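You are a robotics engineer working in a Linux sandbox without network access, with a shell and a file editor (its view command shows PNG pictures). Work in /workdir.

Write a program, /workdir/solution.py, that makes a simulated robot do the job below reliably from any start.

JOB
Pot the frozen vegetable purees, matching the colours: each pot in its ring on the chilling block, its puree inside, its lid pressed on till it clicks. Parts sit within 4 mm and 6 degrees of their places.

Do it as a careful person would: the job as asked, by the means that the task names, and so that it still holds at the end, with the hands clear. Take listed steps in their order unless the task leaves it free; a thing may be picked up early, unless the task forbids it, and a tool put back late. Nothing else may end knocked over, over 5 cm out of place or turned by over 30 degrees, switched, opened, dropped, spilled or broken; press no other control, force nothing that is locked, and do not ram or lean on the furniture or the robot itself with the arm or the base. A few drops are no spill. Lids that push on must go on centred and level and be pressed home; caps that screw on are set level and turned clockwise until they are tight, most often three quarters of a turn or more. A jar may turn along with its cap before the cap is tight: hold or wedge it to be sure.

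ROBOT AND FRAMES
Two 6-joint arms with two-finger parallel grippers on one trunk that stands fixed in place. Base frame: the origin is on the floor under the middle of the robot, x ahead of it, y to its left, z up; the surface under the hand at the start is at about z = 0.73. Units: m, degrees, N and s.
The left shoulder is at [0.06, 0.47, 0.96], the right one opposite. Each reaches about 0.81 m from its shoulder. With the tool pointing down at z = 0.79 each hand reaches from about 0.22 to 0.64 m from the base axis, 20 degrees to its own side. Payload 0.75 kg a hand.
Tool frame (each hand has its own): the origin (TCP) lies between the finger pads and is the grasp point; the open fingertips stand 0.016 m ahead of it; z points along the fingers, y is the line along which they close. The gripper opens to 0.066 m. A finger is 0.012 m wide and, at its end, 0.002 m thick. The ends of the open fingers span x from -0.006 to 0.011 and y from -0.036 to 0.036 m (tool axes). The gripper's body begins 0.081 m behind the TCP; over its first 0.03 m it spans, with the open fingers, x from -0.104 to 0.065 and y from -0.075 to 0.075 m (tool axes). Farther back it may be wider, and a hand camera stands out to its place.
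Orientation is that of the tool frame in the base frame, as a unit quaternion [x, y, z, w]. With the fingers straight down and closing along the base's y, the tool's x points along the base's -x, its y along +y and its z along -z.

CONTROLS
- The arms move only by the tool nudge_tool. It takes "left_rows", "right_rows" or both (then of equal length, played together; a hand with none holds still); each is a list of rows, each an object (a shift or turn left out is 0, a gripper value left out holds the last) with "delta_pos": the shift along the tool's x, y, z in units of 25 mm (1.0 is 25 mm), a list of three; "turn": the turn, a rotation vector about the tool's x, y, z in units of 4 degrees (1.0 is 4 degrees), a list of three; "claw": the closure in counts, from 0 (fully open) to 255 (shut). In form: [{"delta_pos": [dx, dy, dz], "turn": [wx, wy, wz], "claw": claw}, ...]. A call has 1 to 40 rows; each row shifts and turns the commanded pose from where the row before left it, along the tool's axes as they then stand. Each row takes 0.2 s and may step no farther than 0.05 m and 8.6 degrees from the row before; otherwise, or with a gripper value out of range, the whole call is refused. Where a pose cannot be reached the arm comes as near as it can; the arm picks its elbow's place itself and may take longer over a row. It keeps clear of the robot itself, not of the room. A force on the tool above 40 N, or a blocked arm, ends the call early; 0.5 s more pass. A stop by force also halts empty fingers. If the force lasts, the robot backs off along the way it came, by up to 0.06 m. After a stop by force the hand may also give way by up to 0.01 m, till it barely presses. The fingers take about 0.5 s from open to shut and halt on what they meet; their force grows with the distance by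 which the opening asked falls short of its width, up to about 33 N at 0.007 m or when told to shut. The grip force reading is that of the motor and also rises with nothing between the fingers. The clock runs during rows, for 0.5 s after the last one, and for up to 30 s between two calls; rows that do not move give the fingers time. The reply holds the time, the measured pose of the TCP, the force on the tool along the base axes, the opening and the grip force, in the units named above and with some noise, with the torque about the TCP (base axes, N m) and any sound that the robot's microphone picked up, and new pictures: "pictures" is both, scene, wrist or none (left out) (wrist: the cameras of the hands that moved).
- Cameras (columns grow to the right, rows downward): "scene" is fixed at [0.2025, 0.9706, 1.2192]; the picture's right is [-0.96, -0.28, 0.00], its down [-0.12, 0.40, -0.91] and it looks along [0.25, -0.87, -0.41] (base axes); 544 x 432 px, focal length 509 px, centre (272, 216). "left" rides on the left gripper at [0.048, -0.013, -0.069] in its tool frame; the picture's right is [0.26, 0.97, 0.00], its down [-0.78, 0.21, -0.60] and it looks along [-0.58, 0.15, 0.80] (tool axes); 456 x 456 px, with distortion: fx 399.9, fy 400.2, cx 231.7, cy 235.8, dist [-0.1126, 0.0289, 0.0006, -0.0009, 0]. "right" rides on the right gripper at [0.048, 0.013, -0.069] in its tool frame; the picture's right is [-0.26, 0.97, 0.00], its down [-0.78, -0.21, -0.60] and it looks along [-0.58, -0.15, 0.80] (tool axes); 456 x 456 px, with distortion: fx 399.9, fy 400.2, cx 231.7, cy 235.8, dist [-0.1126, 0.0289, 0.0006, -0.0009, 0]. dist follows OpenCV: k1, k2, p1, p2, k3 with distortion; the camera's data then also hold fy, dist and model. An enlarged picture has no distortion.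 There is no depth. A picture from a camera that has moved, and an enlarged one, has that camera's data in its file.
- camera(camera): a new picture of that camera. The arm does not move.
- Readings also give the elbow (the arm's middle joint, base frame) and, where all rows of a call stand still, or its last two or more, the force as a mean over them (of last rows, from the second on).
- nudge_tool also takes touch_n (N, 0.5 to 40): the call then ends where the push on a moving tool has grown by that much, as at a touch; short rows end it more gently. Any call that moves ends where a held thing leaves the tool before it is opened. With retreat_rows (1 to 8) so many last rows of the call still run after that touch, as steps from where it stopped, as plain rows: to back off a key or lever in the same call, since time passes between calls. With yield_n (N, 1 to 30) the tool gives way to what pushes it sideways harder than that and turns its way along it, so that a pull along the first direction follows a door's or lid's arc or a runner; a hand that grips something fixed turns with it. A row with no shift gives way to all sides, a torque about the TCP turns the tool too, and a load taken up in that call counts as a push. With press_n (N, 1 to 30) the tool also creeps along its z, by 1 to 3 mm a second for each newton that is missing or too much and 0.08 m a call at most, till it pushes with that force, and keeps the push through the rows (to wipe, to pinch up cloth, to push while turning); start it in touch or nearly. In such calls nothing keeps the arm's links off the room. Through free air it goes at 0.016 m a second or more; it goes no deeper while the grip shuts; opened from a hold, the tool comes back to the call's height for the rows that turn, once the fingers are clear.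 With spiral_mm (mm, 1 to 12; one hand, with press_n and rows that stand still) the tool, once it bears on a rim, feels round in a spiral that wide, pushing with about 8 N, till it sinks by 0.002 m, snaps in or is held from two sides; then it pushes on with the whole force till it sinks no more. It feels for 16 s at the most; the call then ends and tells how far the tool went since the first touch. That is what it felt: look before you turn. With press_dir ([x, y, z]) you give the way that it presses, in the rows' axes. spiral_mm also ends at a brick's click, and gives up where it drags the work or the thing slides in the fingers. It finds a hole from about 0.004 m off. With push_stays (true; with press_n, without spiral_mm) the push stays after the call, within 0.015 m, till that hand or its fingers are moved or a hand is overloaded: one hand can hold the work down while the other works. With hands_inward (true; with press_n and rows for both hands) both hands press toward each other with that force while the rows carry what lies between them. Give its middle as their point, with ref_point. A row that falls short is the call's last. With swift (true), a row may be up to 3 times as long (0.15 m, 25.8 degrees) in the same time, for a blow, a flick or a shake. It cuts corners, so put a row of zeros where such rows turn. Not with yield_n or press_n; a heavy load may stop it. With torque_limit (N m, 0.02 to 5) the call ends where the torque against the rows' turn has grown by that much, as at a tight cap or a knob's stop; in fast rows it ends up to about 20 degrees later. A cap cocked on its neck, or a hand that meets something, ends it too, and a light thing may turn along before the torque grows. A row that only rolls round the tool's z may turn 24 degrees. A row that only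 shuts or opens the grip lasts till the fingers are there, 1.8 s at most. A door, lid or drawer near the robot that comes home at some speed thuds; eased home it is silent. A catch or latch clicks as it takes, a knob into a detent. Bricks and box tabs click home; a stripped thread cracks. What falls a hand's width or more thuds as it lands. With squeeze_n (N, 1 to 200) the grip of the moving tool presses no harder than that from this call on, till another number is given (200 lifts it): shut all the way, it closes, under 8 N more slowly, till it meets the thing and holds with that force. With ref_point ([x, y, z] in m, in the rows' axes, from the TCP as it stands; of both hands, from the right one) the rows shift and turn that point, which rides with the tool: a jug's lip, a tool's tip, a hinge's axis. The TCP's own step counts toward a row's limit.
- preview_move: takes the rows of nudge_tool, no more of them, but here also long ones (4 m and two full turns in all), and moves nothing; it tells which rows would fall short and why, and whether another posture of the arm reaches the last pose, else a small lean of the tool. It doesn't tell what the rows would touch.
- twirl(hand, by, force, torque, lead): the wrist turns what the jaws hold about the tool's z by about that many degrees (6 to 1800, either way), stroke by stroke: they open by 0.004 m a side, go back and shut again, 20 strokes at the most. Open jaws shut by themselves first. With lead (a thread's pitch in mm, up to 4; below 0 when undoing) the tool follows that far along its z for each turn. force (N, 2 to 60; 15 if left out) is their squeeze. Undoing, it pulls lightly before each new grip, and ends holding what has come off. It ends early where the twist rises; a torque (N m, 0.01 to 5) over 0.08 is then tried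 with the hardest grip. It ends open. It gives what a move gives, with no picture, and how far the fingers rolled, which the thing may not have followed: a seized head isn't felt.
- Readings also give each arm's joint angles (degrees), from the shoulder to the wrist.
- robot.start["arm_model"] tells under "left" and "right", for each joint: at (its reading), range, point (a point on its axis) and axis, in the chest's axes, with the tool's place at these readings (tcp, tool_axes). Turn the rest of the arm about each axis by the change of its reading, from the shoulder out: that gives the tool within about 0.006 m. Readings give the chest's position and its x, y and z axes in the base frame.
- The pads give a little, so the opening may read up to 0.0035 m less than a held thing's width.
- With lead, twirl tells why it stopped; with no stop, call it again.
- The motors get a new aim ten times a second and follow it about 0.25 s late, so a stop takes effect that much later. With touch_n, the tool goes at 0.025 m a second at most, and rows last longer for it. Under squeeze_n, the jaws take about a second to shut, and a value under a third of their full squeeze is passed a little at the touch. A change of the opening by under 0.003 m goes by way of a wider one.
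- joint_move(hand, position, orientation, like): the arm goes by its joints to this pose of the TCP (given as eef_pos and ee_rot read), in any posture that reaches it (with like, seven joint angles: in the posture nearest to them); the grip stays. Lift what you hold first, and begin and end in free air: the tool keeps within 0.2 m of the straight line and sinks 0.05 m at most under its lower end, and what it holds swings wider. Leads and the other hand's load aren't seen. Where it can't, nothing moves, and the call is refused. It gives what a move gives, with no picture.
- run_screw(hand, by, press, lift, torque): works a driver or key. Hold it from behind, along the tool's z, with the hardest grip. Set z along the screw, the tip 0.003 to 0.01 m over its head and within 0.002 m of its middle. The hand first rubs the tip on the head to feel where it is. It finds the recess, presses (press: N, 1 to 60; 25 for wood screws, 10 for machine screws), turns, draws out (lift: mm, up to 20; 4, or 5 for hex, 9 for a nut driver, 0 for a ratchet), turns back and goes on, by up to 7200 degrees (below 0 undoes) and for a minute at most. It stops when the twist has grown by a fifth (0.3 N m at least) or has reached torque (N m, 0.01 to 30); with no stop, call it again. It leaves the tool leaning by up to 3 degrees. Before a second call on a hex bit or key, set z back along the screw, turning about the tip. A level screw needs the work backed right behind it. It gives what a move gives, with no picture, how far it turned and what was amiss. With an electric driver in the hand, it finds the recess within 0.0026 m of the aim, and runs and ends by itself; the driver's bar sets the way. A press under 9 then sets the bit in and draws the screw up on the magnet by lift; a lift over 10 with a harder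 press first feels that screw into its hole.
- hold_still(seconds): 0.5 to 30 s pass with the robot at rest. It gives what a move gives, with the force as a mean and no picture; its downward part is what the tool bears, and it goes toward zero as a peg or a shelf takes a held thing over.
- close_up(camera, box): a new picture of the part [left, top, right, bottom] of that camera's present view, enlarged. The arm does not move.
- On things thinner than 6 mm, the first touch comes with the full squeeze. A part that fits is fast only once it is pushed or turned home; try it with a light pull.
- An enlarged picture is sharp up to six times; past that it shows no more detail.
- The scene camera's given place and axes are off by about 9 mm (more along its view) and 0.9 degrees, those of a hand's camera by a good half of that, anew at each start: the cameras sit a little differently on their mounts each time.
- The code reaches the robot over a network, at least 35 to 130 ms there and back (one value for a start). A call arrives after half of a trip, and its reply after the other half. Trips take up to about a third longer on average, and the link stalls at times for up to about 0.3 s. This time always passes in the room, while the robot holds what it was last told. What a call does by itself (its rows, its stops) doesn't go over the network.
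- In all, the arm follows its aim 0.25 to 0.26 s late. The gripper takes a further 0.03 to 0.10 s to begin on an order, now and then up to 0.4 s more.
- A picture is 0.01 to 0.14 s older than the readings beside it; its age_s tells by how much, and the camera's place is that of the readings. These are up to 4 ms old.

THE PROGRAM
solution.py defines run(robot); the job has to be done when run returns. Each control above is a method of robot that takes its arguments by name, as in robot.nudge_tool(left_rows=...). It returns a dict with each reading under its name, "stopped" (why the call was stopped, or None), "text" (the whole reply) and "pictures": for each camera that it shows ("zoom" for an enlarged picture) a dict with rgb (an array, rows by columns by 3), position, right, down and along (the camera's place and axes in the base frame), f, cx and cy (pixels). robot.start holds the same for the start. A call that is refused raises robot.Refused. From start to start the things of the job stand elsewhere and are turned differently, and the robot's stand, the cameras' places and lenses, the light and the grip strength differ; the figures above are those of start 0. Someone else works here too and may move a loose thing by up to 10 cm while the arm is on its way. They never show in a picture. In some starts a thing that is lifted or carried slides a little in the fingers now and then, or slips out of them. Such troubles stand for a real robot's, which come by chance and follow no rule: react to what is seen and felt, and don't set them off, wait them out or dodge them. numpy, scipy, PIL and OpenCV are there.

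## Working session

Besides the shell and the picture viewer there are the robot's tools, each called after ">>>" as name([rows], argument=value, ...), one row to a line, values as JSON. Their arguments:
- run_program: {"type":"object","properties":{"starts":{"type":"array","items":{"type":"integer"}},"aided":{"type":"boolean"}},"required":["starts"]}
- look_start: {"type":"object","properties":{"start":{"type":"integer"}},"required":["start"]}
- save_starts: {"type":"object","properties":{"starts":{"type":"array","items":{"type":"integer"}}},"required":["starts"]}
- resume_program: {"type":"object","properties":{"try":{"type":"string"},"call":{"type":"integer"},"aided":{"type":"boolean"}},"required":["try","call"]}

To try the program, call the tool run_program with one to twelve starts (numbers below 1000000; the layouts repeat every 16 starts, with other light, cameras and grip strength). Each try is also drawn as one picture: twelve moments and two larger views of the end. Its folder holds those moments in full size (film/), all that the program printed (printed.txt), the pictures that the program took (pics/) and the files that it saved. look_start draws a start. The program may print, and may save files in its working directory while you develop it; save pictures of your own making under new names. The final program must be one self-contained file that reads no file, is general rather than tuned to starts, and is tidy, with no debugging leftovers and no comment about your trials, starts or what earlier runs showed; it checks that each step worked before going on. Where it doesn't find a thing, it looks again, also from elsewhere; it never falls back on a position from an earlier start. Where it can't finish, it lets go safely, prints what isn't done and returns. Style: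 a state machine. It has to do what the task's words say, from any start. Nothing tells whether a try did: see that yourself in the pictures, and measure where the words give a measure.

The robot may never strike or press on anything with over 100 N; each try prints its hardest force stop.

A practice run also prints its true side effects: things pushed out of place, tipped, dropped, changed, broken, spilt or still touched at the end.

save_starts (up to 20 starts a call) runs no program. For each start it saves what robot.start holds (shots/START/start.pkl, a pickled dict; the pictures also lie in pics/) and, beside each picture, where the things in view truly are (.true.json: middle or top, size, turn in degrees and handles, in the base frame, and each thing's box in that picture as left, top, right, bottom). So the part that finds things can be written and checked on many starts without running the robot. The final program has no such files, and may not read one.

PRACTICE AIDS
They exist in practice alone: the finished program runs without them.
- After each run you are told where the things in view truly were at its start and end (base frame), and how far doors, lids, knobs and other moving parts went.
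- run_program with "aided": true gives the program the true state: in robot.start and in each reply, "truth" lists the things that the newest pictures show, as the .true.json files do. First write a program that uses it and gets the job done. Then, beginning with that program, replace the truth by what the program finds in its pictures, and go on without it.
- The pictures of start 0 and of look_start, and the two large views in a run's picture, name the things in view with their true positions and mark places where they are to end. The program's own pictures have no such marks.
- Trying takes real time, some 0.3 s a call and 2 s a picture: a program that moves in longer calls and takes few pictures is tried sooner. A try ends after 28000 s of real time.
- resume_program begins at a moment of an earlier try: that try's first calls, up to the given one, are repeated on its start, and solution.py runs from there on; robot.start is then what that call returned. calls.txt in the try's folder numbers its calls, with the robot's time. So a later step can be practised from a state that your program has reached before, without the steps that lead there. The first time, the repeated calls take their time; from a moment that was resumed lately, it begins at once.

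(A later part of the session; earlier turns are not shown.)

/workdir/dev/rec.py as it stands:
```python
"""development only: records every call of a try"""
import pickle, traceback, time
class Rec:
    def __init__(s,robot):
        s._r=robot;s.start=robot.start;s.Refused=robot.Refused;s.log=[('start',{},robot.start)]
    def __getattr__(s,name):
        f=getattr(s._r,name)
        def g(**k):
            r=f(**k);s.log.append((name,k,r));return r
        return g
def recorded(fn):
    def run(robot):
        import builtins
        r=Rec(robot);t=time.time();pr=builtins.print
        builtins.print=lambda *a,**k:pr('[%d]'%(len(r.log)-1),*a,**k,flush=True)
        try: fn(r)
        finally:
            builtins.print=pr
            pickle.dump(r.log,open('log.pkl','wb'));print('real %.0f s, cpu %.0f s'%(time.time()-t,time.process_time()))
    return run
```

```bash
cd /workdir; ls; ls src dev runs; cat build.sh; cat src/a_base.py
```

```text
__pycache__
build.sh
dev
m.py
mos.py
pics
runs
shots
solution.py
src
start0
tab.py
v
dev:
__pycache__
blk.py
emod.py
exp.py
fing.py
fric.py
hand.py
kin.py
lib.py
mounts.pkl
pnp.py
poses0.pkl
rec.py
stiff.py
x0.pkl
x_survey.py

runs:
002_start1
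003_start0
004_start0
005_start2
005_start4
005_start8
006_start0

src:
a_base.py
b_view.py
d_hand.py
#!/bin/bash
# build.sh            -> final file;  build.sh dev [extra.py] -> with recording (and another run())
cd /workdir; cat src/[a-z]_*.py > dev/lib.py
cp dev/lib.py solution.py
if [ "$1" = dev ]; then
  [ -n "$2" ] && cat "$2" >> solution.py
  cat dev/rec.py | sed 1d >> solution.py; echo "run = recorded(run)" >> solution.py
fi
python3 -m py_compile solution.py
"""Pots six frozen purees: each pot in its ring, its puree inside, its lid pressed on.

The hands work leaning outward with their cameras on top, so that each camera looks down between
its fingers. Every part is found and measured as a solid of revolution fitted to picture edges.
A part that no single arm can both fetch and deliver is set down between the arms and taken anew.
Units are metres and radians; poses are (position, rotation matrix) pairs in the base frame.
"""
from copy import copy
from dataclasses import dataclass, field, replace
from itertools import product

import cv2
import numpy as np
from scipy.optimize import linear_sum_assignment
from scipy.spatial.transform import Rotation

DEG = np.pi / 180
UP = np.array([0.0, 0.0, 1.0])

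# ---------------------------------------------------------------- the work

TABLE_Z = 0.730
BOARD_Z = 0.739
BLOCK_Z = 0.750
WELL_FLOOR_Z = 0.736
BLOCK_HALF = np.array([0.125, 0.085])
RING_CENTRES = np.array([[x, y, 0.0] for y in (0.0421, -0.0421) for x in (0.0823, 0.0, -0.0823)])
RING_OUTER, RING_INNER = 0.0345, 0.0276
COLOURS = ("red", "green", "orange", "purple", "white", "yellow")  # in the instruction card's order
HUES = {"red": 0.0, "orange": 23.0, "yellow": 47.0, "green": 100.0, "purple": 288.0}


@dataclass(frozen=True)
class Shape:
    """A solid of revolution; heights count from its underside."""
    name: str
    radius: float
    height: float
    profile: tuple      # (radius, height) of the circles whose hull is its outline
    face: tuple         # (radius, height) of the circle that bounds it as seen from above
    grip_height: float  # where the lowest corner of the fingertips goes


POT = Shape("pot", 0.0255, 0.044, ((0.0235, 0.0), (0.0255, 0.003), (0.0255, 0.0425)), (0.0255, 0.0425), 0.028)
PUREE = Shape("puree", 0.0195, 0.031, ((0.017, 0.0), (0.0195, 0.005), (0.0195, 0.031)), (0.0195, 0.031), 0.021)
LID = Shape("lid", 0.029, 0.0155, ((0.029, 0.001), (0.029, 0.013), (0.027, 0.0155)), (0.029, 0.013), 0.005)
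SHAPES = (POT, PUREE, LID)
POT_BORE, POT_FLOOR = 0.0226, 0.003

# ---------------------------------------------------------------- the robot

SHOULDERS = {"left": np.array([0.06, 0.47, 0.96]), "right": np.array([0.06, -0.47, 0.96])}
UPPER_ARM, FOREARM, HAND_LENGTH, ELBOW_BEND = 0.3059, 0.300, 0.1998, 11.31 * DEG
FULL_OPENING = 0.066
# The edge of one finger as its camera sees it, in tool axes, with y counted from the pad.
FINGER_EDGE = np.array([[0.0144, 0.0171, -0.0189], [0.0075, 0.0016, 0.016], [0.0075, 0.0, 0.016],
                        [-0.0025, 0.0, 0.016], [-0.0185, 0.0044, -0.0289]])
FINGER_ROOT = np.array([[x, y, -0.050] for x in (0.028, -0.027) for y in (0.007, 0.028)])


# ---------------------------------------------------------------- geometry

def unit(v):
    return v / np.linalg.norm(v, axis=-1, keepdims=True)


def rotation(vector):
    return cv2.Rodrigues(np.array(vector, float))[0]


def rotation_vector(matrix):
    return Rotation.from_matrix(matrix).as_rotvec()


def about_y(a):
    c, s = np.cos(a), np.sin(a)
    return np.array([[c, 0, s], [0, 1, 0], [-s, 0, c]])


def about_z(a):
    c, s = np.cos(a), np.sin(a)
    return np.array([[c, -s, 0], [s, c, 0], [0, 0, 1]])


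def angle_between(a, b):
    return np.arctan2(np.linalg.norm(np.cross(a, b)), np.dot(a, b))


def swing(a, b):
    """The shortest rotation that takes direction a to direction b."""
    normal = np.cross(a, b)
    return rotation(normal / max(np.linalg.norm(normal), 1e-9) * angle_between(a, b))


def circle(radius, height=0.0, count=72):
    a = np.linspace(0, 2 * np.pi, count, endpoint=False)
    return np.column_stack([radius * np.cos(a), radius * np.sin(a), np.full(count, height)])


def flat_distance(a, b):
    return float(np.hypot(a[0] - b[0], a[1] - b[1]))


def leaning(heading, lean):
    """Tool axes for fingers that point down and, by `lean`, toward `heading`, with the camera on top."""
    return about_z(heading) @ about_y(-lean) @ np.diag([1.0, -1.0, -1.0])


# ---------------------------------------------------------------- kinematics

def bearing(side, point):
    offset = point - SHOULDERS[side]
    return np.arctan2(offset[1], offset[0])


def chain(side, q):
    """The six joint axes, a point on each, and the tool's pose, at joint angles q."""
    waist = about_z(q[0])
    shoulder = SHOULDERS[side]
    elbow = shoulder + waist @ about_y(q[1] + ELBOW_BEND) @ UP * UPPER_ARM
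    forearm = waist @ about_y(q[1] + q[2])
    wrist = elbow + forearm[:, 2] * FOREARM
    rolled = forearm @ about_z(q[3])
    tool = rolled @ about_y(q[4]) @ about_z(q[5])
    axes = np.array([UP, waist[:, 1], waist[:, 1], forearm[:, 2], rolled[:, 1], tool[:, 2]])
    return axes, np.array([shoulder, shoulder, elbow, wrist, wrist, wrist]), (wrist + HAND_LENGTH * tool[:, 2], tool)


def forward(side, q):
    return chain(side, q)[2]


def jacobian(side, q):
    axes, points, (tcp, _) = chain(side, q)
    return np.vstack([np.cross(axes, tcp - points).T, axes.T])


def arm_angles(out, up):
    """Shoulder and elbow angles that put the wrist so far out from and above the shoulder."""
    bend = np.arccos(np.clip((out ** 2 + up ** 2 - UPPER_ARM ** 2 - FOREARM ** 2) / (2 * UPPER_ARM * FOREARM), -1, 1))
    rise = np.arctan2(out, up) - np.arctan2(FOREARM * np.sin(bend), UPPER_ARM + FOREARM * np.cos(bend))
    return rise - ELBOW_BEND, bend + ELBOW_BEND


def inverse(side, pose):
    """Joint angles for a pose; beyond reach, the arm is stretched toward it."""
    position, tool = pose
    wrist = position - HAND_LENGTH * tool[:, 2] - SHOULDERS[side]
    waist = np.arctan2(wrist[1], wrist[0])
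    shoulder, elbow = arm_angles(np.hypot(wrist[0], wrist[1]), wrist[2])
    m = (about_z(waist) @ about_y(shoulder + elbow)).T @ tool
    return np.array([waist, shoulder, elbow, np.arctan2(m[1, 2], m[0, 2]),
                     np.arccos(np.clip(m[2, 2], -1, 1)), np.arctan2(m[2, 1], -m[2, 0])])


class Calibration:
    """Running estimate of where the block stands and of how both arms' readings differ from the truth.

    Each arm's error is linear in joint offsets, joint sag, and offsets of its hand and its base.
    """
    TERMS = 22
    UNMODELLED = np.diag(np.r_[[0.0004] * 3, [0.15 * DEG] * 3, [1e-6] * 3] ** 2)

    def __init__(self):
        self.state = np.zeros(2 * self.TERMS + 3)
        self.spread = np.eye(len(self.state))

    @property
    def block(self):
        return self.state[-3:]

    def release_block(self, guess):
        """Forgets the block's place and starts again from a rough (x, y, yaw)."""
        self.state[-3:] = guess
        self.spread[-3:], self.spread[:, -3:] = 0, 0
        self.spread[-3:, -3:] = np.diag([0.03 ** 2, 0.03 ** 2, (10 * DEG) ** 2])

    def sensitivity(self, side, reading):
        """The map from the state to the hand's shift, the hand's turn and the block's place."""
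        position, tool = reading
        joints = jacobian(side, inverse(side, reading))
        eye, zero = np.eye(3), np.zeros((3, 3))
        terms = np.hstack([joints * [0.012, 0.012, 0.012, 0.035, 0.035, 0.035], (joints * joints[2])[:, 1:5] * 0.02,
                           np.vstack([tool * 0.002, zero]), np.vstack([zero, tool * 0.015]),
                           np.vstack([eye * 0.003, zero]),
                           np.vstack([np.cross(eye, position - SHOULDERS[side]).T, eye]) * 0.006])
        matrix = np.zeros((9, len(self.state)))
        first = 0 if side == "left" else self.TERMS
        matrix[:6, first:first + self.TERMS] = terms
        matrix[6:, -3:] = eye
        return matrix

    def expect(self, side, reading):
        matrix = self.sensitivity(side, reading)
        return matrix @ self.state, matrix @ self.spread @ matrix.T + self.UNMODELLED

    def absorb(self, side, reading, fitted, fitted_spread):
        """Takes in a picture's fit that began from `expect`."""
        expected, spread = self.expect(side, reading)
        gain = np.linalg.solve(spread, self.sensitivity(side, reading) @ self.spread).T
        self.state = self.state + gain @ (fitted - expected)
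        self.spread = self.spread - gain @ (spread - fitted_spread) @ gain.T

    def true_pose(self, side, reading):
        error = self.sensitivity(side, reading) @ self.state
        return reading[0] + error[:3], rotation(error[3:6]) @ reading[1]

    def reading_for(self, side, pose):
        reading = pose
        for _ in range(3):
            error = self.sensitivity(side, reading) @ self.state
            reading = pose[0] - error[:3], rotation(-error[3:6]) @ pose[1]
        return reading
```

```bash
cd /workdir; cat src/b_view.py; cat src/d_hand.py; cat dev/rec.py dev/x_survey.py
```

```text
# ---------------------------------------------------------------- pictures

class Lens:
    """Turns one camera's pictures into pinhole pictures."""
    MARGIN = 20

    def __init__(self, picture):
        height, width = picture["rgb"].shape[:2]
        given = np.array([[picture["f"], 0, picture["cx"]], [0, picture.get("fy", picture["f"]), picture["cy"]], [0, 0, 1]])
        self.matrix = given + [[0, 0, self.MARGIN], [0, 0, self.MARGIN], [0, 0, 0]]
        size = (width + 2 * self.MARGIN, height + 2 * self.MARGIN)
        distortion = np.array(picture.get("dist", np.zeros(5)), float)
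        self.maps = cv2.initUndistortRectifyMap(given, distortion, None, self.matrix, size, cv2.CV_32FC1)
        u, v = self.maps
        self.valid = ((u > 2) & (u < width - 3) & (v > 2) & (v < height - 3)).astype(np.uint8)

    def straighten(self, rgb):
        return cv2.remap(np.asarray(rgb, np.float32), *self.maps, cv2.INTER_LINEAR, borderMode=cv2.BORDER_REPLICATE)

    def pixels(self, points):
        """Pixels of points given in camera axes."""
        depth = np.maximum(points[..., 2:], 0.002)
        return points[..., :2] / depth * np.diag(self.matrix)[:2] + self.matrix[:2, 2]


def sample(image, pixels, interpolation=cv2.INTER_LINEAR):
    grid = np.asarray(pixels, np.float32)
    if grid.ndim == 2:
        return sample(image, grid[:, None], interpolation)[:, 0]
    return cv2.remap(image, grid, None, interpolation, borderMode=cv2.BORDER_CONSTANT)


def opponent(rgb):
    """Brightness and two colour differences, the latter stressed since shadows hardly change them."""
    return cv2.transform(rgb, np.array([[0.33, 0.34, 0.33], [1.0, -1.0, 0.0], [0.5, 0.5, -1.0]], np.float32))


def finger_points(points, opening):
    """Points of one finger, for both fingers."""
    shifted = points + [0, opening / 2, 0]
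    return shifted, shifted * [1, -1, 1]


class View:
    """A hand camera's picture, where it was taken from, and which of its pixels nothing hides."""

    def __init__(self, rgb, lens, mount, side, reading, pose, opening):
        self.lens, self.mount, self.side, self.reading, self.opening = lens, mount, side, reading, opening
        self.rgb = cv2.GaussianBlur(lens.straighten(rgb), (0, 0), 0.7)
        self.channels = opponent(self.rgb)
        self.set_pose(pose)
        self.clear = lens.valid.copy()
        for finger in finger_points(np.vstack([FINGER_EDGE, FINGER_ROOT]), opening):
            self.hide(finger @ pose[1].T + pose[0])
        steps = np.linalg.norm(self.channels[::3, 1:] - self.channels[::3, :-1], axis=2)
        self.grain = max(float(np.median(steps[self.clear[::3, 1:] > 0])), 0.5)

    def set_pose(self, pose):
        self.pose = pose
        self.eye, self.axes = pose[0] + pose[1] @ self.mount[0], pose[1] @ self.mount[1]

    def pixels(self, points):
        return self.lens.pixels((points - self.eye) @ self.axes)

    def hide(self, points, margin=3):
        """Marks the convex body with these corners as being in the way."""
        ahead = points[(points - self.eye) @ self.axes[:, 2] > 0.002]
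        if len(ahead) >= 3:
            hull = cv2.convexHull(np.clip(self.pixels(ahead), -2e4, 2e4).round().astype(np.int32))
            cv2.fillConvexPoly(self.clear, hull, 0)
            cv2.polylines(self.clear, [hull], True, 0, 2 * margin)

    def without(self, bodies):
        """A copy in which these convex bodies are hidden as well."""
        other = copy(self)
        other.clear = self.clear.copy()
        for points in bodies:
            other.hide(points)
        return other

    def shows(self, pixels):
        return sample(self.clear, pixels, cv2.INTER_NEAREST) > 0

    def colours(self, points):
        pixels = self.pixels(points)
        return sample(self.rgb, pixels)[self.shows(pixels)]

    def edges(self, pixels, normals, reach):
        """Offset along each normal of the clearest edge within `reach` pixels, and its strength in grains."""
        offsets = np.arange(-reach - 1.0, reach + 1.01, 0.5)
        along = normals[:, ::-1] * [1, -1]
        line = pixels[:, None] + offsets[None, :, None] * normals[:, None]
        profile = sum(sample(self.channels, line + shift * along[:, None]) for shift in (-1.5, 0, 1.5)) / 3
        slope = np.linalg.norm(profile[:, 2:] - profile[:, :-2], axis=2)
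        inner = slope[:, 1:-1]
        peaks = (inner >= slope[:, :-2]) & (inner > slope[:, 2:]) & self.shows(line[:, 2:-2])
        best = np.argmax(peaks * inner / (1 + (offsets[2:-2] / reach) ** 2), axis=1)
        rows = np.arange(len(best))
        before, top, after = slope[rows, best], slope[rows, best + 1], slope[rows, best + 2]
        found = offsets[best + 2] + 0.25 * (before - after) / np.minimum(before - 2 * top + after, -1e-6)
        return np.clip(found, -reach, reach), peaks[rows, best] * top / self.grain


@dataclass
class Fit:
    values: np.ndarray
    spread: np.ndarray
    support: dict   # per curve: the share of its visible points that lie on an edge
    seen: dict      # per curve: the share of its points that are visible


def fit_edges(views, curves, placement, prior, spread, reaches, start=None):
    """Adjusts parameters until a body's curves lie on picture edges.

    `placement(view, values)` gives the body's (rotation, shift) into camera axes, and
    `curves(view, rotation, shift)` its visible curves by name, each as (points, tangents) in body axes.
    """
    values = np.array(prior if start is None else start, float)
    stiffness = np.linalg.inv(spread)
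    steps = np.eye(len(values)) * 1e-5
    information, support, seen = stiffness, {}, {}

    def pixels_at(view, trial, points):
        turn, shift = placement(view, trial)
        return view.lens.pixels(points @ turn.T + shift)

    for reach in reaches:
        rows, gaps, weights, tally = [], [], [], {}
        for view in views:
            named = curves(view, *placement(view, values))
            names = np.concatenate([[name] * len(points) for name, (points, _) in named.items()])
            points, tangents = (np.vstack(part) for part in zip(*named.values()))
            pixels = pixels_at(view, values, points)
            visible = view.shows(pixels)
            on_edge = np.zeros(len(points), bool)
            if visible.any():
                points, tangents, pixels = points[visible], tangents[visible], pixels[visible]
                normals = unit(pixels_at(view, values, points + 1e-5 * tangents) - pixels + 1e-12)[:, ::-1] * [1, -1]
                gap, strength = view.edges(pixels, normals, reach)
                rows.append(np.column_stack([((pixels_at(view, values + step, points) - pixels) * normals).sum(1) / 1e-5
                                             for step in steps]))
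                gaps.append(gap)
                weights.append(strength ** 2 / (strength ** 2 + 4.0))
                on_edge[visible] = (strength > 1.5) & (np.abs(gap) < 1.0)
            for name in named:
                mine = names == name
                tally[name] = tally.get(name, 0) + np.array([mine.sum(), visible[mine].sum(), on_edge[mine].sum()])
        support = {name: hits / max(shown, 1) for name, (_, shown, hits) in tally.items()}
        seen = {name: shown / max(total, 1) for name, (total, shown, _) in tally.items()}
        if not rows:
            break
        slope, gap, weight = np.vstack(rows), np.concatenate(gaps), np.concatenate(weights)
        change = np.zeros(len(values))
        for width in (0.5, 0.3, 0.2):
            trust = weight / (1 + ((gap - slope @ change) / max(width * reach, 0.5)) ** 2)
            information = stiffness + slope.T @ (slope * trust[:, None])
            change = np.linalg.solve(information, slope.T @ (trust * gap) + stiffness @ (prior - values))
        values = values + change
    return Fit(values, np.linalg.inv(information), support, seen)


def polyline(corners, spacing):
    """Points and tangents along straight pieces, sparing the corners."""
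    points, tangents = [], []
    for a, b in zip(corners[:-1], corners[1:]):
        count = int(np.linalg.norm(b - a) / spacing)
        points.append(a + np.outer((np.arange(count) + 0.5) / max(count, 1), b - a))
        tangents.append(np.tile(unit(b - a), (count, 1)))
    return np.vstack(points), np.vstack(tangents)


def round_curve(radius, height, count=72):
    points = circle(radius, height, count)
    return points, unit(np.cross(UP, points))


def locate_camera(views, given):
    """The camera's true mount, from the outline of the fingers in pictures taken at one opening."""
    fingers = [polyline(edge, 0.0012) for edge in finger_points(FINGER_EDGE, views[0].opening)]
    points, tangents = (np.vstack(part) for part in zip(*fingers))
    lens = views[0].lens
    bare = [copy(view) for view in views]
    for view in bare:
        view.clear = lens.valid
    pixels = lens.pixels((points - given[0]) @ given[1])
    outward = unit(lens.pixels((points + 1e-5 * tangents - given[0]) @ given[1]) - pixels)[:, ::-1] * [1, -1]
    outward[len(points) // 2:] *= -1
    outward *= -np.sign(outward[len(points) // 2 - 1, 0])
    light = cv2.GaussianBlur(np.log(np.mean([view.rgb.max(2) for view in views], axis=0) + 15), (0, 0), 2)
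    across, deep = np.arange(-0.016, 0.0161, 0.001), np.arange(-0.030, 0.0301, 0.002)
    best = (-np.inf, None)
    for depth in deep:
        shifts = np.array(list(product(across, across, [depth])))
        trial = lens.pixels(((points - given[0]) @ given[1])[None] - shifts[:, None])
        outside, inside = trial + 4 * outward, trial - 4 * outward
        shown = sample(lens.valid, outside, cv2.INTER_NEAREST) * sample(lens.valid, inside, cv2.INTER_NEAREST)
        score = (np.clip(sample(light, outside) - sample(light, inside), -0.6, 0.6) * shown).sum(1)
        if score.max() > best[0]:
            best = score.max(), given[1] @ shifts[score.argmax()]

    def placement(_, values):
        axes = rotation(values[3:]) @ given[1]
        return axes.T, -axes.T @ (given[0] + values[:3])

    fit = fit_edges(bare, lambda *_: {"fingers": (points, tangents)}, placement, np.zeros(6),
                    np.diag([0.01 ** 2] * 3 + [(0.3 * DEG) ** 2] * 3), (8, 5, 3, 2, 2), np.r_[best[1], 0, 0, 0])
    return (given[0] + fit.values[:3], rotation(fit.values[3:]) @ given[1]), fit.support["fingers"]


# ---------------------------------------------------------------- one arm

class Trouble(Exception):
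    """A step did not work out; the job looks at the scene again before it goes on."""


def reading_of(reply, side):
    return np.array(reply[f"{side}_eef_pos"], float), Rotation.from_quat(reply[f"{side}_ee_rot"]).as_matrix()


def claw_for(opening):
    return int(np.clip(round(255 * (1 - opening / FULL_OPENING)), 0, 255))


class Hand:
    """One arm with its gripper and camera. Poses going in and out are true poses.

    Friction lets each joint rest anywhere in a band around its command. The hand keeps track of the
    command and of both ends of each band, and leads every joint by the end it is moving toward.
    """
    ROW_SHIFT, ROW_TURN = 0.045, 8.0 * DEG
    STUCK_BELOW = np.array([0.025, 0.025, 0.04, 0.2, 0.1, 0.3]) * DEG

    def __init__(self, robot, side, calibration):
        self.robot, self.side, self.calibration = robot, side, calibration
        self.outward = 1.0 if side == "left" else -1.0
        self.reply = robot.start
        picture = robot.start["pictures"][side]
        self.lens = Lens(picture)
        position, tool = self.reading
        axes = Rotation.from_matrix(np.column_stack([picture["right"], picture["down"], picture["along"]])).as_matrix()
        self.mount = tool.T @ (np.array(picture["position"]) - position), tool.T @ axes
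        self.command = self.reading
        self.band_shift = np.zeros((2, 6))
        self.sounds = ""

    @property
    def reading(self):
        return reading_of(self.reply, self.side)

    @property
    def pose(self):
        return self.calibration.true_pose(self.side, self.reading)

    @property
    def joints(self):
        return inverse(self.side, self.reading)

    @property
    def opening(self):
        return float(self.reply[f"{self.side}_opening"])

    def joints_for(self, pose):
        return inverse(self.side, self.calibration.reading_for(self.side, pose))

    def band(self, q):
        """Joint angle minus command, for joints that are rising (first row) and falling (second row)."""
        reach = flat_distance(forward(self.side, q)[0], SHOULDERS[self.side])
        return np.array([[-0.28, 0.9 * reach, 0.0, -0.25, -0.1, -0.4],
                         [0.28, 3.3 * reach, 1.1, 0.25, 0.3, 0.4]]) * DEG + self.band_shift

    def view(self, picture):
        return View(picture["rgb"], self.lens, self.mount, self.side, self.reading, self.pose, self.opening)

    def look(self):
        return self.view(self.robot.camera(camera=self.side)["pictures"][self.side])

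    def send(self, rows, **options):
        """Plays rows; returns why they were stopped, if they were."""
        self.reply = self.robot.nudge_tool(**{f"{self.side}_rows": rows}, **options)
        if self.reply["stopped"]:
            self.recentre()
        return self.reply["stopped"]

    def recentre(self):
        """Takes the command to be wherever it would hold the arm as it stands."""
        q = self.joints
        self.command = forward(self.side, q - self.band(q).mean(axis=0))
        self.band_shift[:] = 0

    def rows_through(self, commands):
        rows = []
        for q in commands:
            position, tool = forward(self.side, q)
            shift, turn = position - self.command[0], rotation_vector(self.command[1].T @ tool)
            count = int(max(np.linalg.norm(shift) / self.ROW_SHIFT, np.linalg.norm(turn) / self.ROW_TURN)) + 1
            for k in range(count):
                axes = self.command[1] @ rotation(turn * k / count)
                rows.append({"delta_pos": (axes.T @ shift / count / 0.025).tolist(),
                             "turn": (turn / count / (4 * DEG)).tolist()})
            self.command = position, tool
        return rows

    def follow(self, path, opening=None, rest=1, learn=True):
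        """Takes the joints through a list of angles, leading each by its friction."""
        before = self.joints
        reached, command = before.copy(), inverse(self.side, self.command)
        heading, run = np.zeros(6), np.zeros(6)
        commands = []
        for q in path:
            moves = np.abs(q - reached) > self.STUCK_BELOW
            now = np.where(moves, np.sign(q - reached), heading)
            run = np.where(now == heading, run, 0) + moves * np.abs(q - reached)
            heading, reached = now, np.where(moves, q, reached)
            rising, falling = self.band(q)
            command = np.where(moves, q - np.where(heading > 0, rising, falling), command)
            commands.append(command)
        rows = self.rows_through(commands) + [{} for _ in range(rest)]
        if opening is not None:
            rows[0]["claw"] = claw_for(opening)
        for first in range(0, len(rows), 40):
            stopped = self.send(rows[first:first + 40])
            if stopped:
                return stopped
        if learn:
            q = self.joints
            lag, band = q - command, self.band(q)
            for end, direction in enumerate((1, -1)):
                surprise = lag - band[end]
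                slid = (run > 1.0 * DEG) | ((q - before) * direction > 3 * self.STUCK_BELOW)
                held_back = surprise * direction < 0
                self.band_shift[end] += surprise * (heading == direction) * (slid | held_back)
        return None

    def travel(self, pose, opening=None):
        """A long move through free air, swinging about the shoulder."""
        def spread_out(q):
            wrist = chain(self.side, q)[1][3] - SHOULDERS[self.side]
            return np.array([q[0], np.hypot(wrist[0], wrist[1]), wrist[2], q[3], q[1] + q[2] + q[4], q[5]])

        def gather(v):
            shoulder, elbow = arm_angles(v[1], v[2])
            return np.array([v[0], shoulder, elbow, v[3], v[4] - shoulder - elbow, v[5]])

        a, b = spread_out(self.joints), spread_out(self.joints_for(pose))
        count = int(np.max(np.abs(b - a) / [3.5 * DEG, 0.03, 0.03, 6 * DEG, 5 * DEG, 6 * DEG])) + 3
        return self.follow([gather(a + (b - a) * t) for t in eased(count)], opening)

    def glide(self, pose, step=0.015, opening=None, learn=True):
        """A straight move, by about `step` a row."""
        start, end = self.reading, self.calibration.reading_for(self.side, pose)
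        shift, turn = end[0] - start[0], rotation_vector(end[1] @ start[1].T)
        count = int(max(np.linalg.norm(shift) / step, np.linalg.norm(turn) / (4 * DEG))) + 2
        path = [inverse(self.side, (start[0] + t * shift, rotation(t * turn) @ start[1])) for t in eased(count)]
        return self.follow(path, opening, learn=learn)

    def settle(self, pose, tolerance=0.0007, tries=4):
        """Small corrections in free air, until the tool is within `tolerance` of the pose's place."""
        for _ in range(tries):
            if np.linalg.norm(self.pose[0] - pose[0]) < tolerance:
                break
            now, goal = self.pose[1], pose[1]
            turned = np.linalg.norm(rotation_vector(now.T @ goal)) > 0.8 * DEG
            q = self.joints_for(pose) if turned else self.joints
            if not turned:
                q[:3] += np.linalg.solve(jacobian(self.side, q)[:3, :3], pose[0] - self.pose[0])
            self.follow([q])

    def jump(self, pose):
        """A move by the robot's own joint motion, after which the command is known exactly."""
        reading = self.calibration.reading_for(self.side, pose)
        q = inverse(self.side, reading) / DEG
        like = [-self.outward * q[0], q[1], 0.0, q[2], -self.outward * q[3], q[4], -self.outward * q[5]]
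        self.reply = self.robot.joint_move(hand=self.side, position=reading[0].tolist(), like=[float(a) for a in like],
                                           orientation=Rotation.from_matrix(reading[1]).as_quat().tolist())
        self.command = reading
        self.band_shift[:] = 0

    def set_fingers(self, opening, **options):
        self.send([{"claw": claw_for(opening)}, {}], **options)


def eased(count):
    """Shares of a move done after each of `count` rows, with a gentle start and end."""
    t = np.arange(1, count + 1) / count
    return t - 0.7 * np.sin(2 * np.pi * t) / (2 * np.pi)
"""development only: records every call of a try"""
import pickle, traceback, time
class Rec:
    def __init__(s,robot):
        s._r=robot;s.start=robot.start;s.Refused=robot.Refused;s.log=[('start',{},robot.start)]
    def __getattr__(s,name):
        f=getattr(s._r,name)
        def g(**k):
            r=f(**k);s.log.append((name,k,r));return r
        return g
def recorded(fn):
    def run(robot):
        import builtins
        r=Rec(robot);t=time.time();pr=builtins.print
        builtins.print=lambda *a,**k:pr('[%d]'%(len(r.log)-1),*a,**k,flush=True)
        try: fn(r)
        finally:
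            builtins.print=pr
            pickle.dump(r.log,open('log.pkl','wb'));print('real %.0f s, cpu %.0f s'%(time.time()-t,time.process_time()))
    return run

np.set_printoptions(precision=2,suppress=True,linewidth=200)
def run(robot):
    cal=Calibration();H={s:Hand(robot,s,cal) for s in SHOULDERS}
    def at(h,d,az,z,dl=20,lean=34):
        a=az*DEG*h.outward
        return SHOULDERS[h.side]*[1,1,0]+[d*np.cos(a),d*np.sin(a),z],leaning(a+dl*DEG*h.outward,lean*DEG)
    for h in H.values(): h.jump(at(h,.40,-5,1.0))
    rng=np.random.default_rng(0)
    for h in H.values():
        for d,az,z,dl in [(.40,-5,1.0,20),(.60,0,1.0,20),(.60,-22,1.0,20),(.58,-48,1.0,20),(.60,-47,.89,20),(.42,-62,1.0,20),(.38,-33,1.0,20)]:
            h.travel(at(h,d,az,z,dl));h.look()
        if abs(robot.start['pictures']['scene']['position'][0]-0.2)<0.03:
          for k in range(8):
            P=at(h,rng.uniform(.45,.70),rng.uniform(-45,0),.88,rng.uniform(15,40),38)
            h.travel(P);e=[(h.pose[0]-P[0])*1000]
            for dz in (0,-0.04,-0.02):
                P=(P[0]+[0,0,dz]+(rng.normal(size=3)*.002 if dz>-.03 else 0),P[1]);h.glide(P);e=[(h.pose[0]-P[0])*1000]
                for i in range(3):
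                    h.settle(P,0.0005,1);e.append((h.pose[0]-P[0])*1000)
                print('servo',dz,*e,np.degrees(rotation_vector(h.pose[1]@P[1].T)))
            h.glide((P[0]+[0,0,.06],P[1]))
            print('   band',h.band_shift.ravel()/DEG)
        h.travel(at(h,.40,-5,1.0))
```

```bash
cd /workdir; cat runs/006_start0/printed.txt | head -90; ls runs/006_start0/pics; cat m.py
```

```text
[21] servo 0 [ 0.93 -0.07 -0.22] [-2.47  2.23 -5.52] [ 0.73 -0.27  1.88] [ 0.13 -0.27  0.38] [ 0.13 -0.28 -0.26]
[24] servo -0.04 [ 2.03 -1.27  1.18] [ 0.33  0.13 -1.92] [-0.07  0.23  0.28] [-0.07  0.23  0.28] [-0.32 -0.07  0.06]
[28] servo -0.02 [1.52 0.24 1.48] [ 1.22 -0.66  0.78] [ 0.62 -1.06  0.48] [0.72 0.74 0.48] [0.08 0.13 0.07]
[29]    band [ 0.01  0.08 -0.32 -0.16  0.68  0.63  0.04  0.31 -0.58 -0.77  0.37 -0.08]
[34] servo 0 [-0.28 -0.51 -0.81] [-0.78 -0.21 -0.91] [-1.28 -0.11 -1.21] [ 0.82 -0.61  0.59] [-0.51 -0.5   0.06]
[38] servo -0.04 [-1.08  0.79  0.29] [-2.48  0.29 -4.71] [-0.88  0.19  1.69] [-0.08 -1.31  0.69] [-0.04  0.11 -0.  ]
[42] servo -0.02 [ 2.89 -1.13  3.72] [2.09 0.87 1.82] [-1.21  1.57 -3.38] [ 3.39 -0.43  4.02] [-0.33 -0.52 -0.11]
[43]    band [-0.03  0.14 -0.5  -0.12  0.11 -0.08 -0.01  0.35 -0.11 -0.18  0.17 -0.06]
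[48] servo 0 [-0.02 -0.53  1.6 ] [ 0.28 -0.13  0.7 ] [-0.22  0.47 -1.  ] [-1.22  1.07 -1.6 ] [-0.05  0.04  0.54]
[52] servo -0.04 [ 2.28 -0.43  2.8 ] [-0.12 -1.33 -0.3 ] [-0.82 -0.83 -1.3 ] [-1.32 -0.03 -1.7 ] [-0.32  0.18  0.32]
[56] servo -0.02 [ 1.17 -0.72 -0.02] [ 1.77 -1.02  0.78] [0.37 0.58 0.48] [ 0.27  1.18 -0.12] [ 0.07  0.03 -0.14]
[57]    band [-0.02  0.12 -0.04 -1.26  0.33  1.    0.06  0.23 -0.35 -1.18 -0.07  1.03]
[61] servo 0 [ 0.01 -0.02 -2.28] [-0.99  0.38 -2.38] [-0.29  0.38 -0.08] [-0.29  0.38 -0.08] [-0.33  0.31 -0.05]
[65] servo -0.04 [1.21 0.38 8.72] [0.11 0.08 0.92] [0.11 0.18 0.62] [0.31 0.08 0.12] [-0.2  -0.04  0.09]
[69] servo -0.02 [ 0.12  0.25 -1.89] [-0.98  1.55 -2.09] [ 0.42 -0.85 -1.49] [0.22 0.35 0.91] [-0.09 -0.02 -0.23]
[70]    band [-0.04  0.72 -0.85 -0.23 -0.15 -0.42 -0.14  0.05  0.31  0.03  0.26  0.23]
[75] servo 0 [1.71 0.26 3.87] [-1.79  1.16 -0.63] [-0.89 -0.14  0.67] [1.11 0.06 2.97] [ 0.32  0.2  -0.17]
[79] servo -0.04 [1.81 0.06 0.77] [-0.19 -0.54 -1.13] [-0.89  1.96 -1.43] [0.01 1.06 0.77] [ 0.07 -0.36 -0.09]
[83] servo -0.02 [-0.19 -1.51 -0.26] [ 0.31  0.59 -0.06] [0.21 0.49 0.24] [0.11 0.29 0.34] [-0.26 -0.01  0.23]
[84]    band [-0.1   0.2  -0.1   0.48  0.36 -0.36 -0.21  0.3  -0.34 -0.28 -0.14 -0.79]
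[88] servo 0 [ 2.27  2.   -0.81] [ 0.67 -0.9   0.39] [ 0.17 -0.1   0.19] [ 0.17 -0.1   0.19] [ 0.26 -0.22 -0.44]
[92] servo -0.04 [-0.93 -1.5   1.39] [-1.53 -1.   -2.91] [-1.13  0.8   0.49] [-0.43 -0.3  -4.01] [ 0.13  0.4  -0.37]
[95] servo -0.02 [ 0.89 -0.79  2.77] [ 0.39 -0.49  2.17] [-0.01 -0.49 -0.03] [-0.01 -0.49 -0.03] [ 0.02  0.3  -0.04]
[96]    band [-0.05  0.3  -0.46 -0.31 -0.21  0.14  0.02  0.1  -0.53 -0.53  0.2   0.05]
[99] servo 0 [-0.05  1.79  0.52] [-0.45  0.09 -0.18] [-0.45  0.09 -0.18] [-0.45  0.09 -0.18] [0.41 0.07 0.22]
[103] servo -0.04 [-0.65  0.69  0.22] [-0.95  1.09 -2.68] [ 1.65  0.59 -0.28] [ 0.55 -0.81  1.52] [-0.43 -0.36  0.06]
[107] servo -0.02 [ 0.83 -0.17  0.64] [-1.27 -0.47 -0.66] [ 0.43  0.43 -0.06] [ 0.63 -0.87  0.04] [-0.47 -0.1  -0.08]
[108]    band [-0.03  0.18 -0.04  0.12 -0.3   0.09  0.04  0.23 -0.2  -0.36 -0.5  -0.12]
[111] servo 0 [-0.84  1.01 -0.67] [-0.44  0.01 -0.07] [-0.44  0.01 -0.07] [-0.44  0.01 -0.07] [ 0.28 -0.03  0.34]
[115] servo -0.04 [ 0.26 -0.79  1.63] [-0.84  0.71 -2.07] [ 0.86  0.41 -0.17] [0.86 0.21 0.13] [-0.3   0.19  0.26]
[119] servo -0.02 [-1.53 -2.4   0.47] [-0.83 -0.7  -0.93] [0.87 1.4  0.87] [-0.63  1.2  -1.13] [-0.41  0.3   0.59]
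[120]    band [-0.    0.22 -0.09  0.18  0.18  0.46  0.06  0.3  -0.34 -0.62 -0.21 -0.36]
[140] servo 0 [0.11 1.88 0.94] [ 0.71 -0.12  0.14] [ 0.01 -0.02 -0.56] [-0.19 -0.32 -0.86] [-0.06  0.1   0.14]
[144] servo -0.04 [1.11 0.48 0.04] [-0.19  0.38 -1.46] [-0.79  0.18 -2.36] [0.71 0.38 0.44] [ 0.27 -0.27 -0.35]
[148] servo -0.02 [-0.66  0.81 -0.66] [ 0.24  0.71 -0.06] [-0.46  0.01 -0.36] [-0.66  0.01 -0.06] [ 0.47 -0.05 -0.06]
[149]    band [ 0.01  0.03  0.15  0.67 -0.03  0.88  0.07  0.21 -0.2  -0.23 -0.21 -0.53]
[154] servo 0 [ 0.9  -0.64  1.26] [ 0.    0.26 -0.44] [-0.8  -0.24 -0.44] [-0.6   1.06 -0.14] [ 0.12 -0.09  0.03]
[156] servo -0.04 [0.3  0.56 0.06] [ 0.1  -0.24 -0.34] [ 0.1  -0.24 -0.34] [ 0.1  -0.24 -0.34] [ 0.25  0.01 -0.3 ]
[160] servo -0.02 [-0.16 -0.3  -1.43] [ 0.44  0.2  -0.33] [0.04 1.1  0.77] [0.04 0.3  0.57] [ 0.19 -0.1   0.17]
[161]    band [ 0.    0.15  0.23  0.63  0.08  0.15  0.04  0.28 -0.26  0.22  0.2  -0.19]
[166] servo 0 [ 0.91 -1.01  0.77] [0.01 2.19 1.87] [0.71 2.19 1.97] [-1.79  0.19 -3.23] [-0.08  0.88  0.01]
[170] servo -0.04 [-0.59 -0.01  0.27] [ 0.21 -0.71 -0.43] [-0.39 -0.11  2.37] [-0.19  0.39  1.37] [ 0.09 -0.38 -0.25]
[173] servo -0.02 [ 1.71 -0.47 -0.85] [ 1.31 -0.57 -1.15] [-0.09 -0.27 -0.05] [-0.09 -0.27 -0.05] [ 0.4  -0.27 -0.02]
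[174]    band [ 0.09 -0.13  0.15  0.09  0.2   0.26  0.11  0.   -0.05 -0.17 -0.44 -0.09]
[179] servo 0 [-0.68 -1.35 -0.07] [ 0.72  0.25 -0.57] [0.32 0.85 0.63] [ 0.32 -2.05 -0.07] [-0.21 -0.07  0.13]
[183] servo -0.04 [2.52 0.25 4.03] [-0.58 -0.55 -0.87] [-1.18 -1.05 -1.37] [-0.78  0.25 -0.97] [0.15 0.05 0.13]
[187] servo -0.02 [-0.23  1.3  -0.21] [-1.03  0.7  -2.61] [-1.93 -0.6  -2.71] [1.07 0.1  1.89] [ 0.31 -0.17 -0.31]
[188]    band [ 0.05 -0.17  0.8   0.19  0.26  0.46  0.11  0.19 -0.26 -0.06 -0.2   0.15]
[193] servo 0 [-0.85  0.03 -0.42] [-0.95 -0.87 -0.92] [-0.15  1.63 -0.12] [ 0.25  0.53 -0.12] [-0.1   0.08  0.25]
[197] servo -0.04 [-0.25  0.03 -1.82] [-1.35  0.03 -2.02] [1.85 0.83 1.68] [ 1.35 -0.27  2.18] [ 0.09 -0.35 -0.16]
[201] servo -0.02 [ 0.61 -0.48  1.19] [ 0.01 -0.98 -0.41] [-0.99 -0.48 -1.11] [-0.59  1.12  0.39] [-0.26  0.26  0.44]
[202]    band [-0.06 -0.01 -0.02  0.87  0.13 -0.26  0.02 -0.05 -0.25  0.3  -0.38 -0.73]
[207] servo 0 [-0.29 -1.82 -0.38] [-0.19  1.48 -0.08] [ 1.01 -2.62  0.72] [-1.49  0.48 -0.78] [-0.08  0.05 -0.45]
[211] servo -0.04 [-0.49  0.38  0.82] [-0.49 -0.12 -0.68] [ 0.51 -0.22  1.52] [ 1.11 -1.42  0.82] [ 0.37 -0.25 -0.42]
[215] servo -0.02 [-1.78  0.43 -0.62] [-1.88  0.83 -3.02] [-0.78 -0.47 -2.02] [1.02 0.03 1.78] [ 0.27 -0.09  0.28]
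[216]    band [ 0.09 -0.1   0.65 -0.25  0.14  2.57  0.08 -0.01 -0.17 -2.03 -0.02  0.26]
[221] servo 0 [-2.23  3.1  -0.56] [0.27 0.   1.24] [ 1.07 -1.6   0.74] [-0.03 -0.4   0.44] [-0.52 -0.34  0.48]
[225] servo -0.04 [ 0.37  0.1  -0.36] [ 0.27  0.3  -2.26] [ 0.27  0.2  -2.16] [-0.73 -0.7  -0.86] [-0.11  0.13 -0.21]
[229] servo -0.02 [2.63 3.19 2.6 ] [-0.67 -1.31 -3.2 ] [-0.27 -0.51 -0.7 ] [2.83 3.39 6.6 ] [ 0.85 -0.72  0.2 ]
[230]    band [ 0.06  0.29 -0.46  0.27 -0.4  -0.11  0.01 -0.14  0.52 -0.    0.45  0.09]
[235] servo 0 [ 0.73 -0.66  3.  ] [-1.67 -0.36  0.3 ] [-0.67  0.34 -0.2 ] [-0.17  0.74 -0.  ] [-0.16  0.31  0.08]
[238] servo -0.04 [1.53 1.14 1.2 ] [0.53 1.84 0.4 ] [ 0.33 -0.06 -0.1 ] [ 0.33 -0.06 -0.1 ] [ 0.44 -0.07 -0.42]
[242] servo -0.02 [-1.24  1.28 -1.58] [0.76 1.58 1.32] [-2.04 -0.72 -1.18] [-1.54 -1.12 -0.98] [ 0.53  0.03 -0.29]
[243]    band [ 0.1  -0.28  0.71  0.04 -0.05  0.52  0.14 -0.04 -0.   -0.18 -0.13 -0.14]
real 189 s, cpu 2 s
000_left.json
000_left.png
000_right.json
000_right.png
000_scene.json
000_scene.png
005_left.json
005_left.png
007_left.json
007_left.png
010_left.json
010_left.png
012_left.json
012_left.png
015_left.json
015_left.png
017_left.json
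017_left.png
020_left.json
020_left.png
149_right.json
149_right.png
151_right.json
151_right.png
153_right.json
153_right.png
155_right.json
155_right.png
158_right.json
158_right.png
160_right.json
160_right.png
162_right.json
162_right.png
import sys,numpy as np
from PIL import Image
def mosaic(files,out,cols=3,scale=1.0):
    ims=[Image.open(f).convert('RGB') if isinstance(f,str) else Image.fromarray(f) for f in files]
    w=max(i.width for i in ims);h=max(i.height for i in ims)
    rows=(len(ims)+cols-1)//cols
    M=Image.new('RGB',(w*min(cols,len(ims)),h*rows))
    for k,i in enumerate(ims): M.paste(i,(w*(k%cols),h*(k//cols)))
    if scale!=1: M=M.resize((int(M.width*scale),int(M.height*scale)),Image.LANCZOS)
    M.save(out)
if __name__=='__main__':
    mosaic(sys.argv[4:],sys.argv[1],int(sys.argv[2]),float(sys.argv[3]))
```

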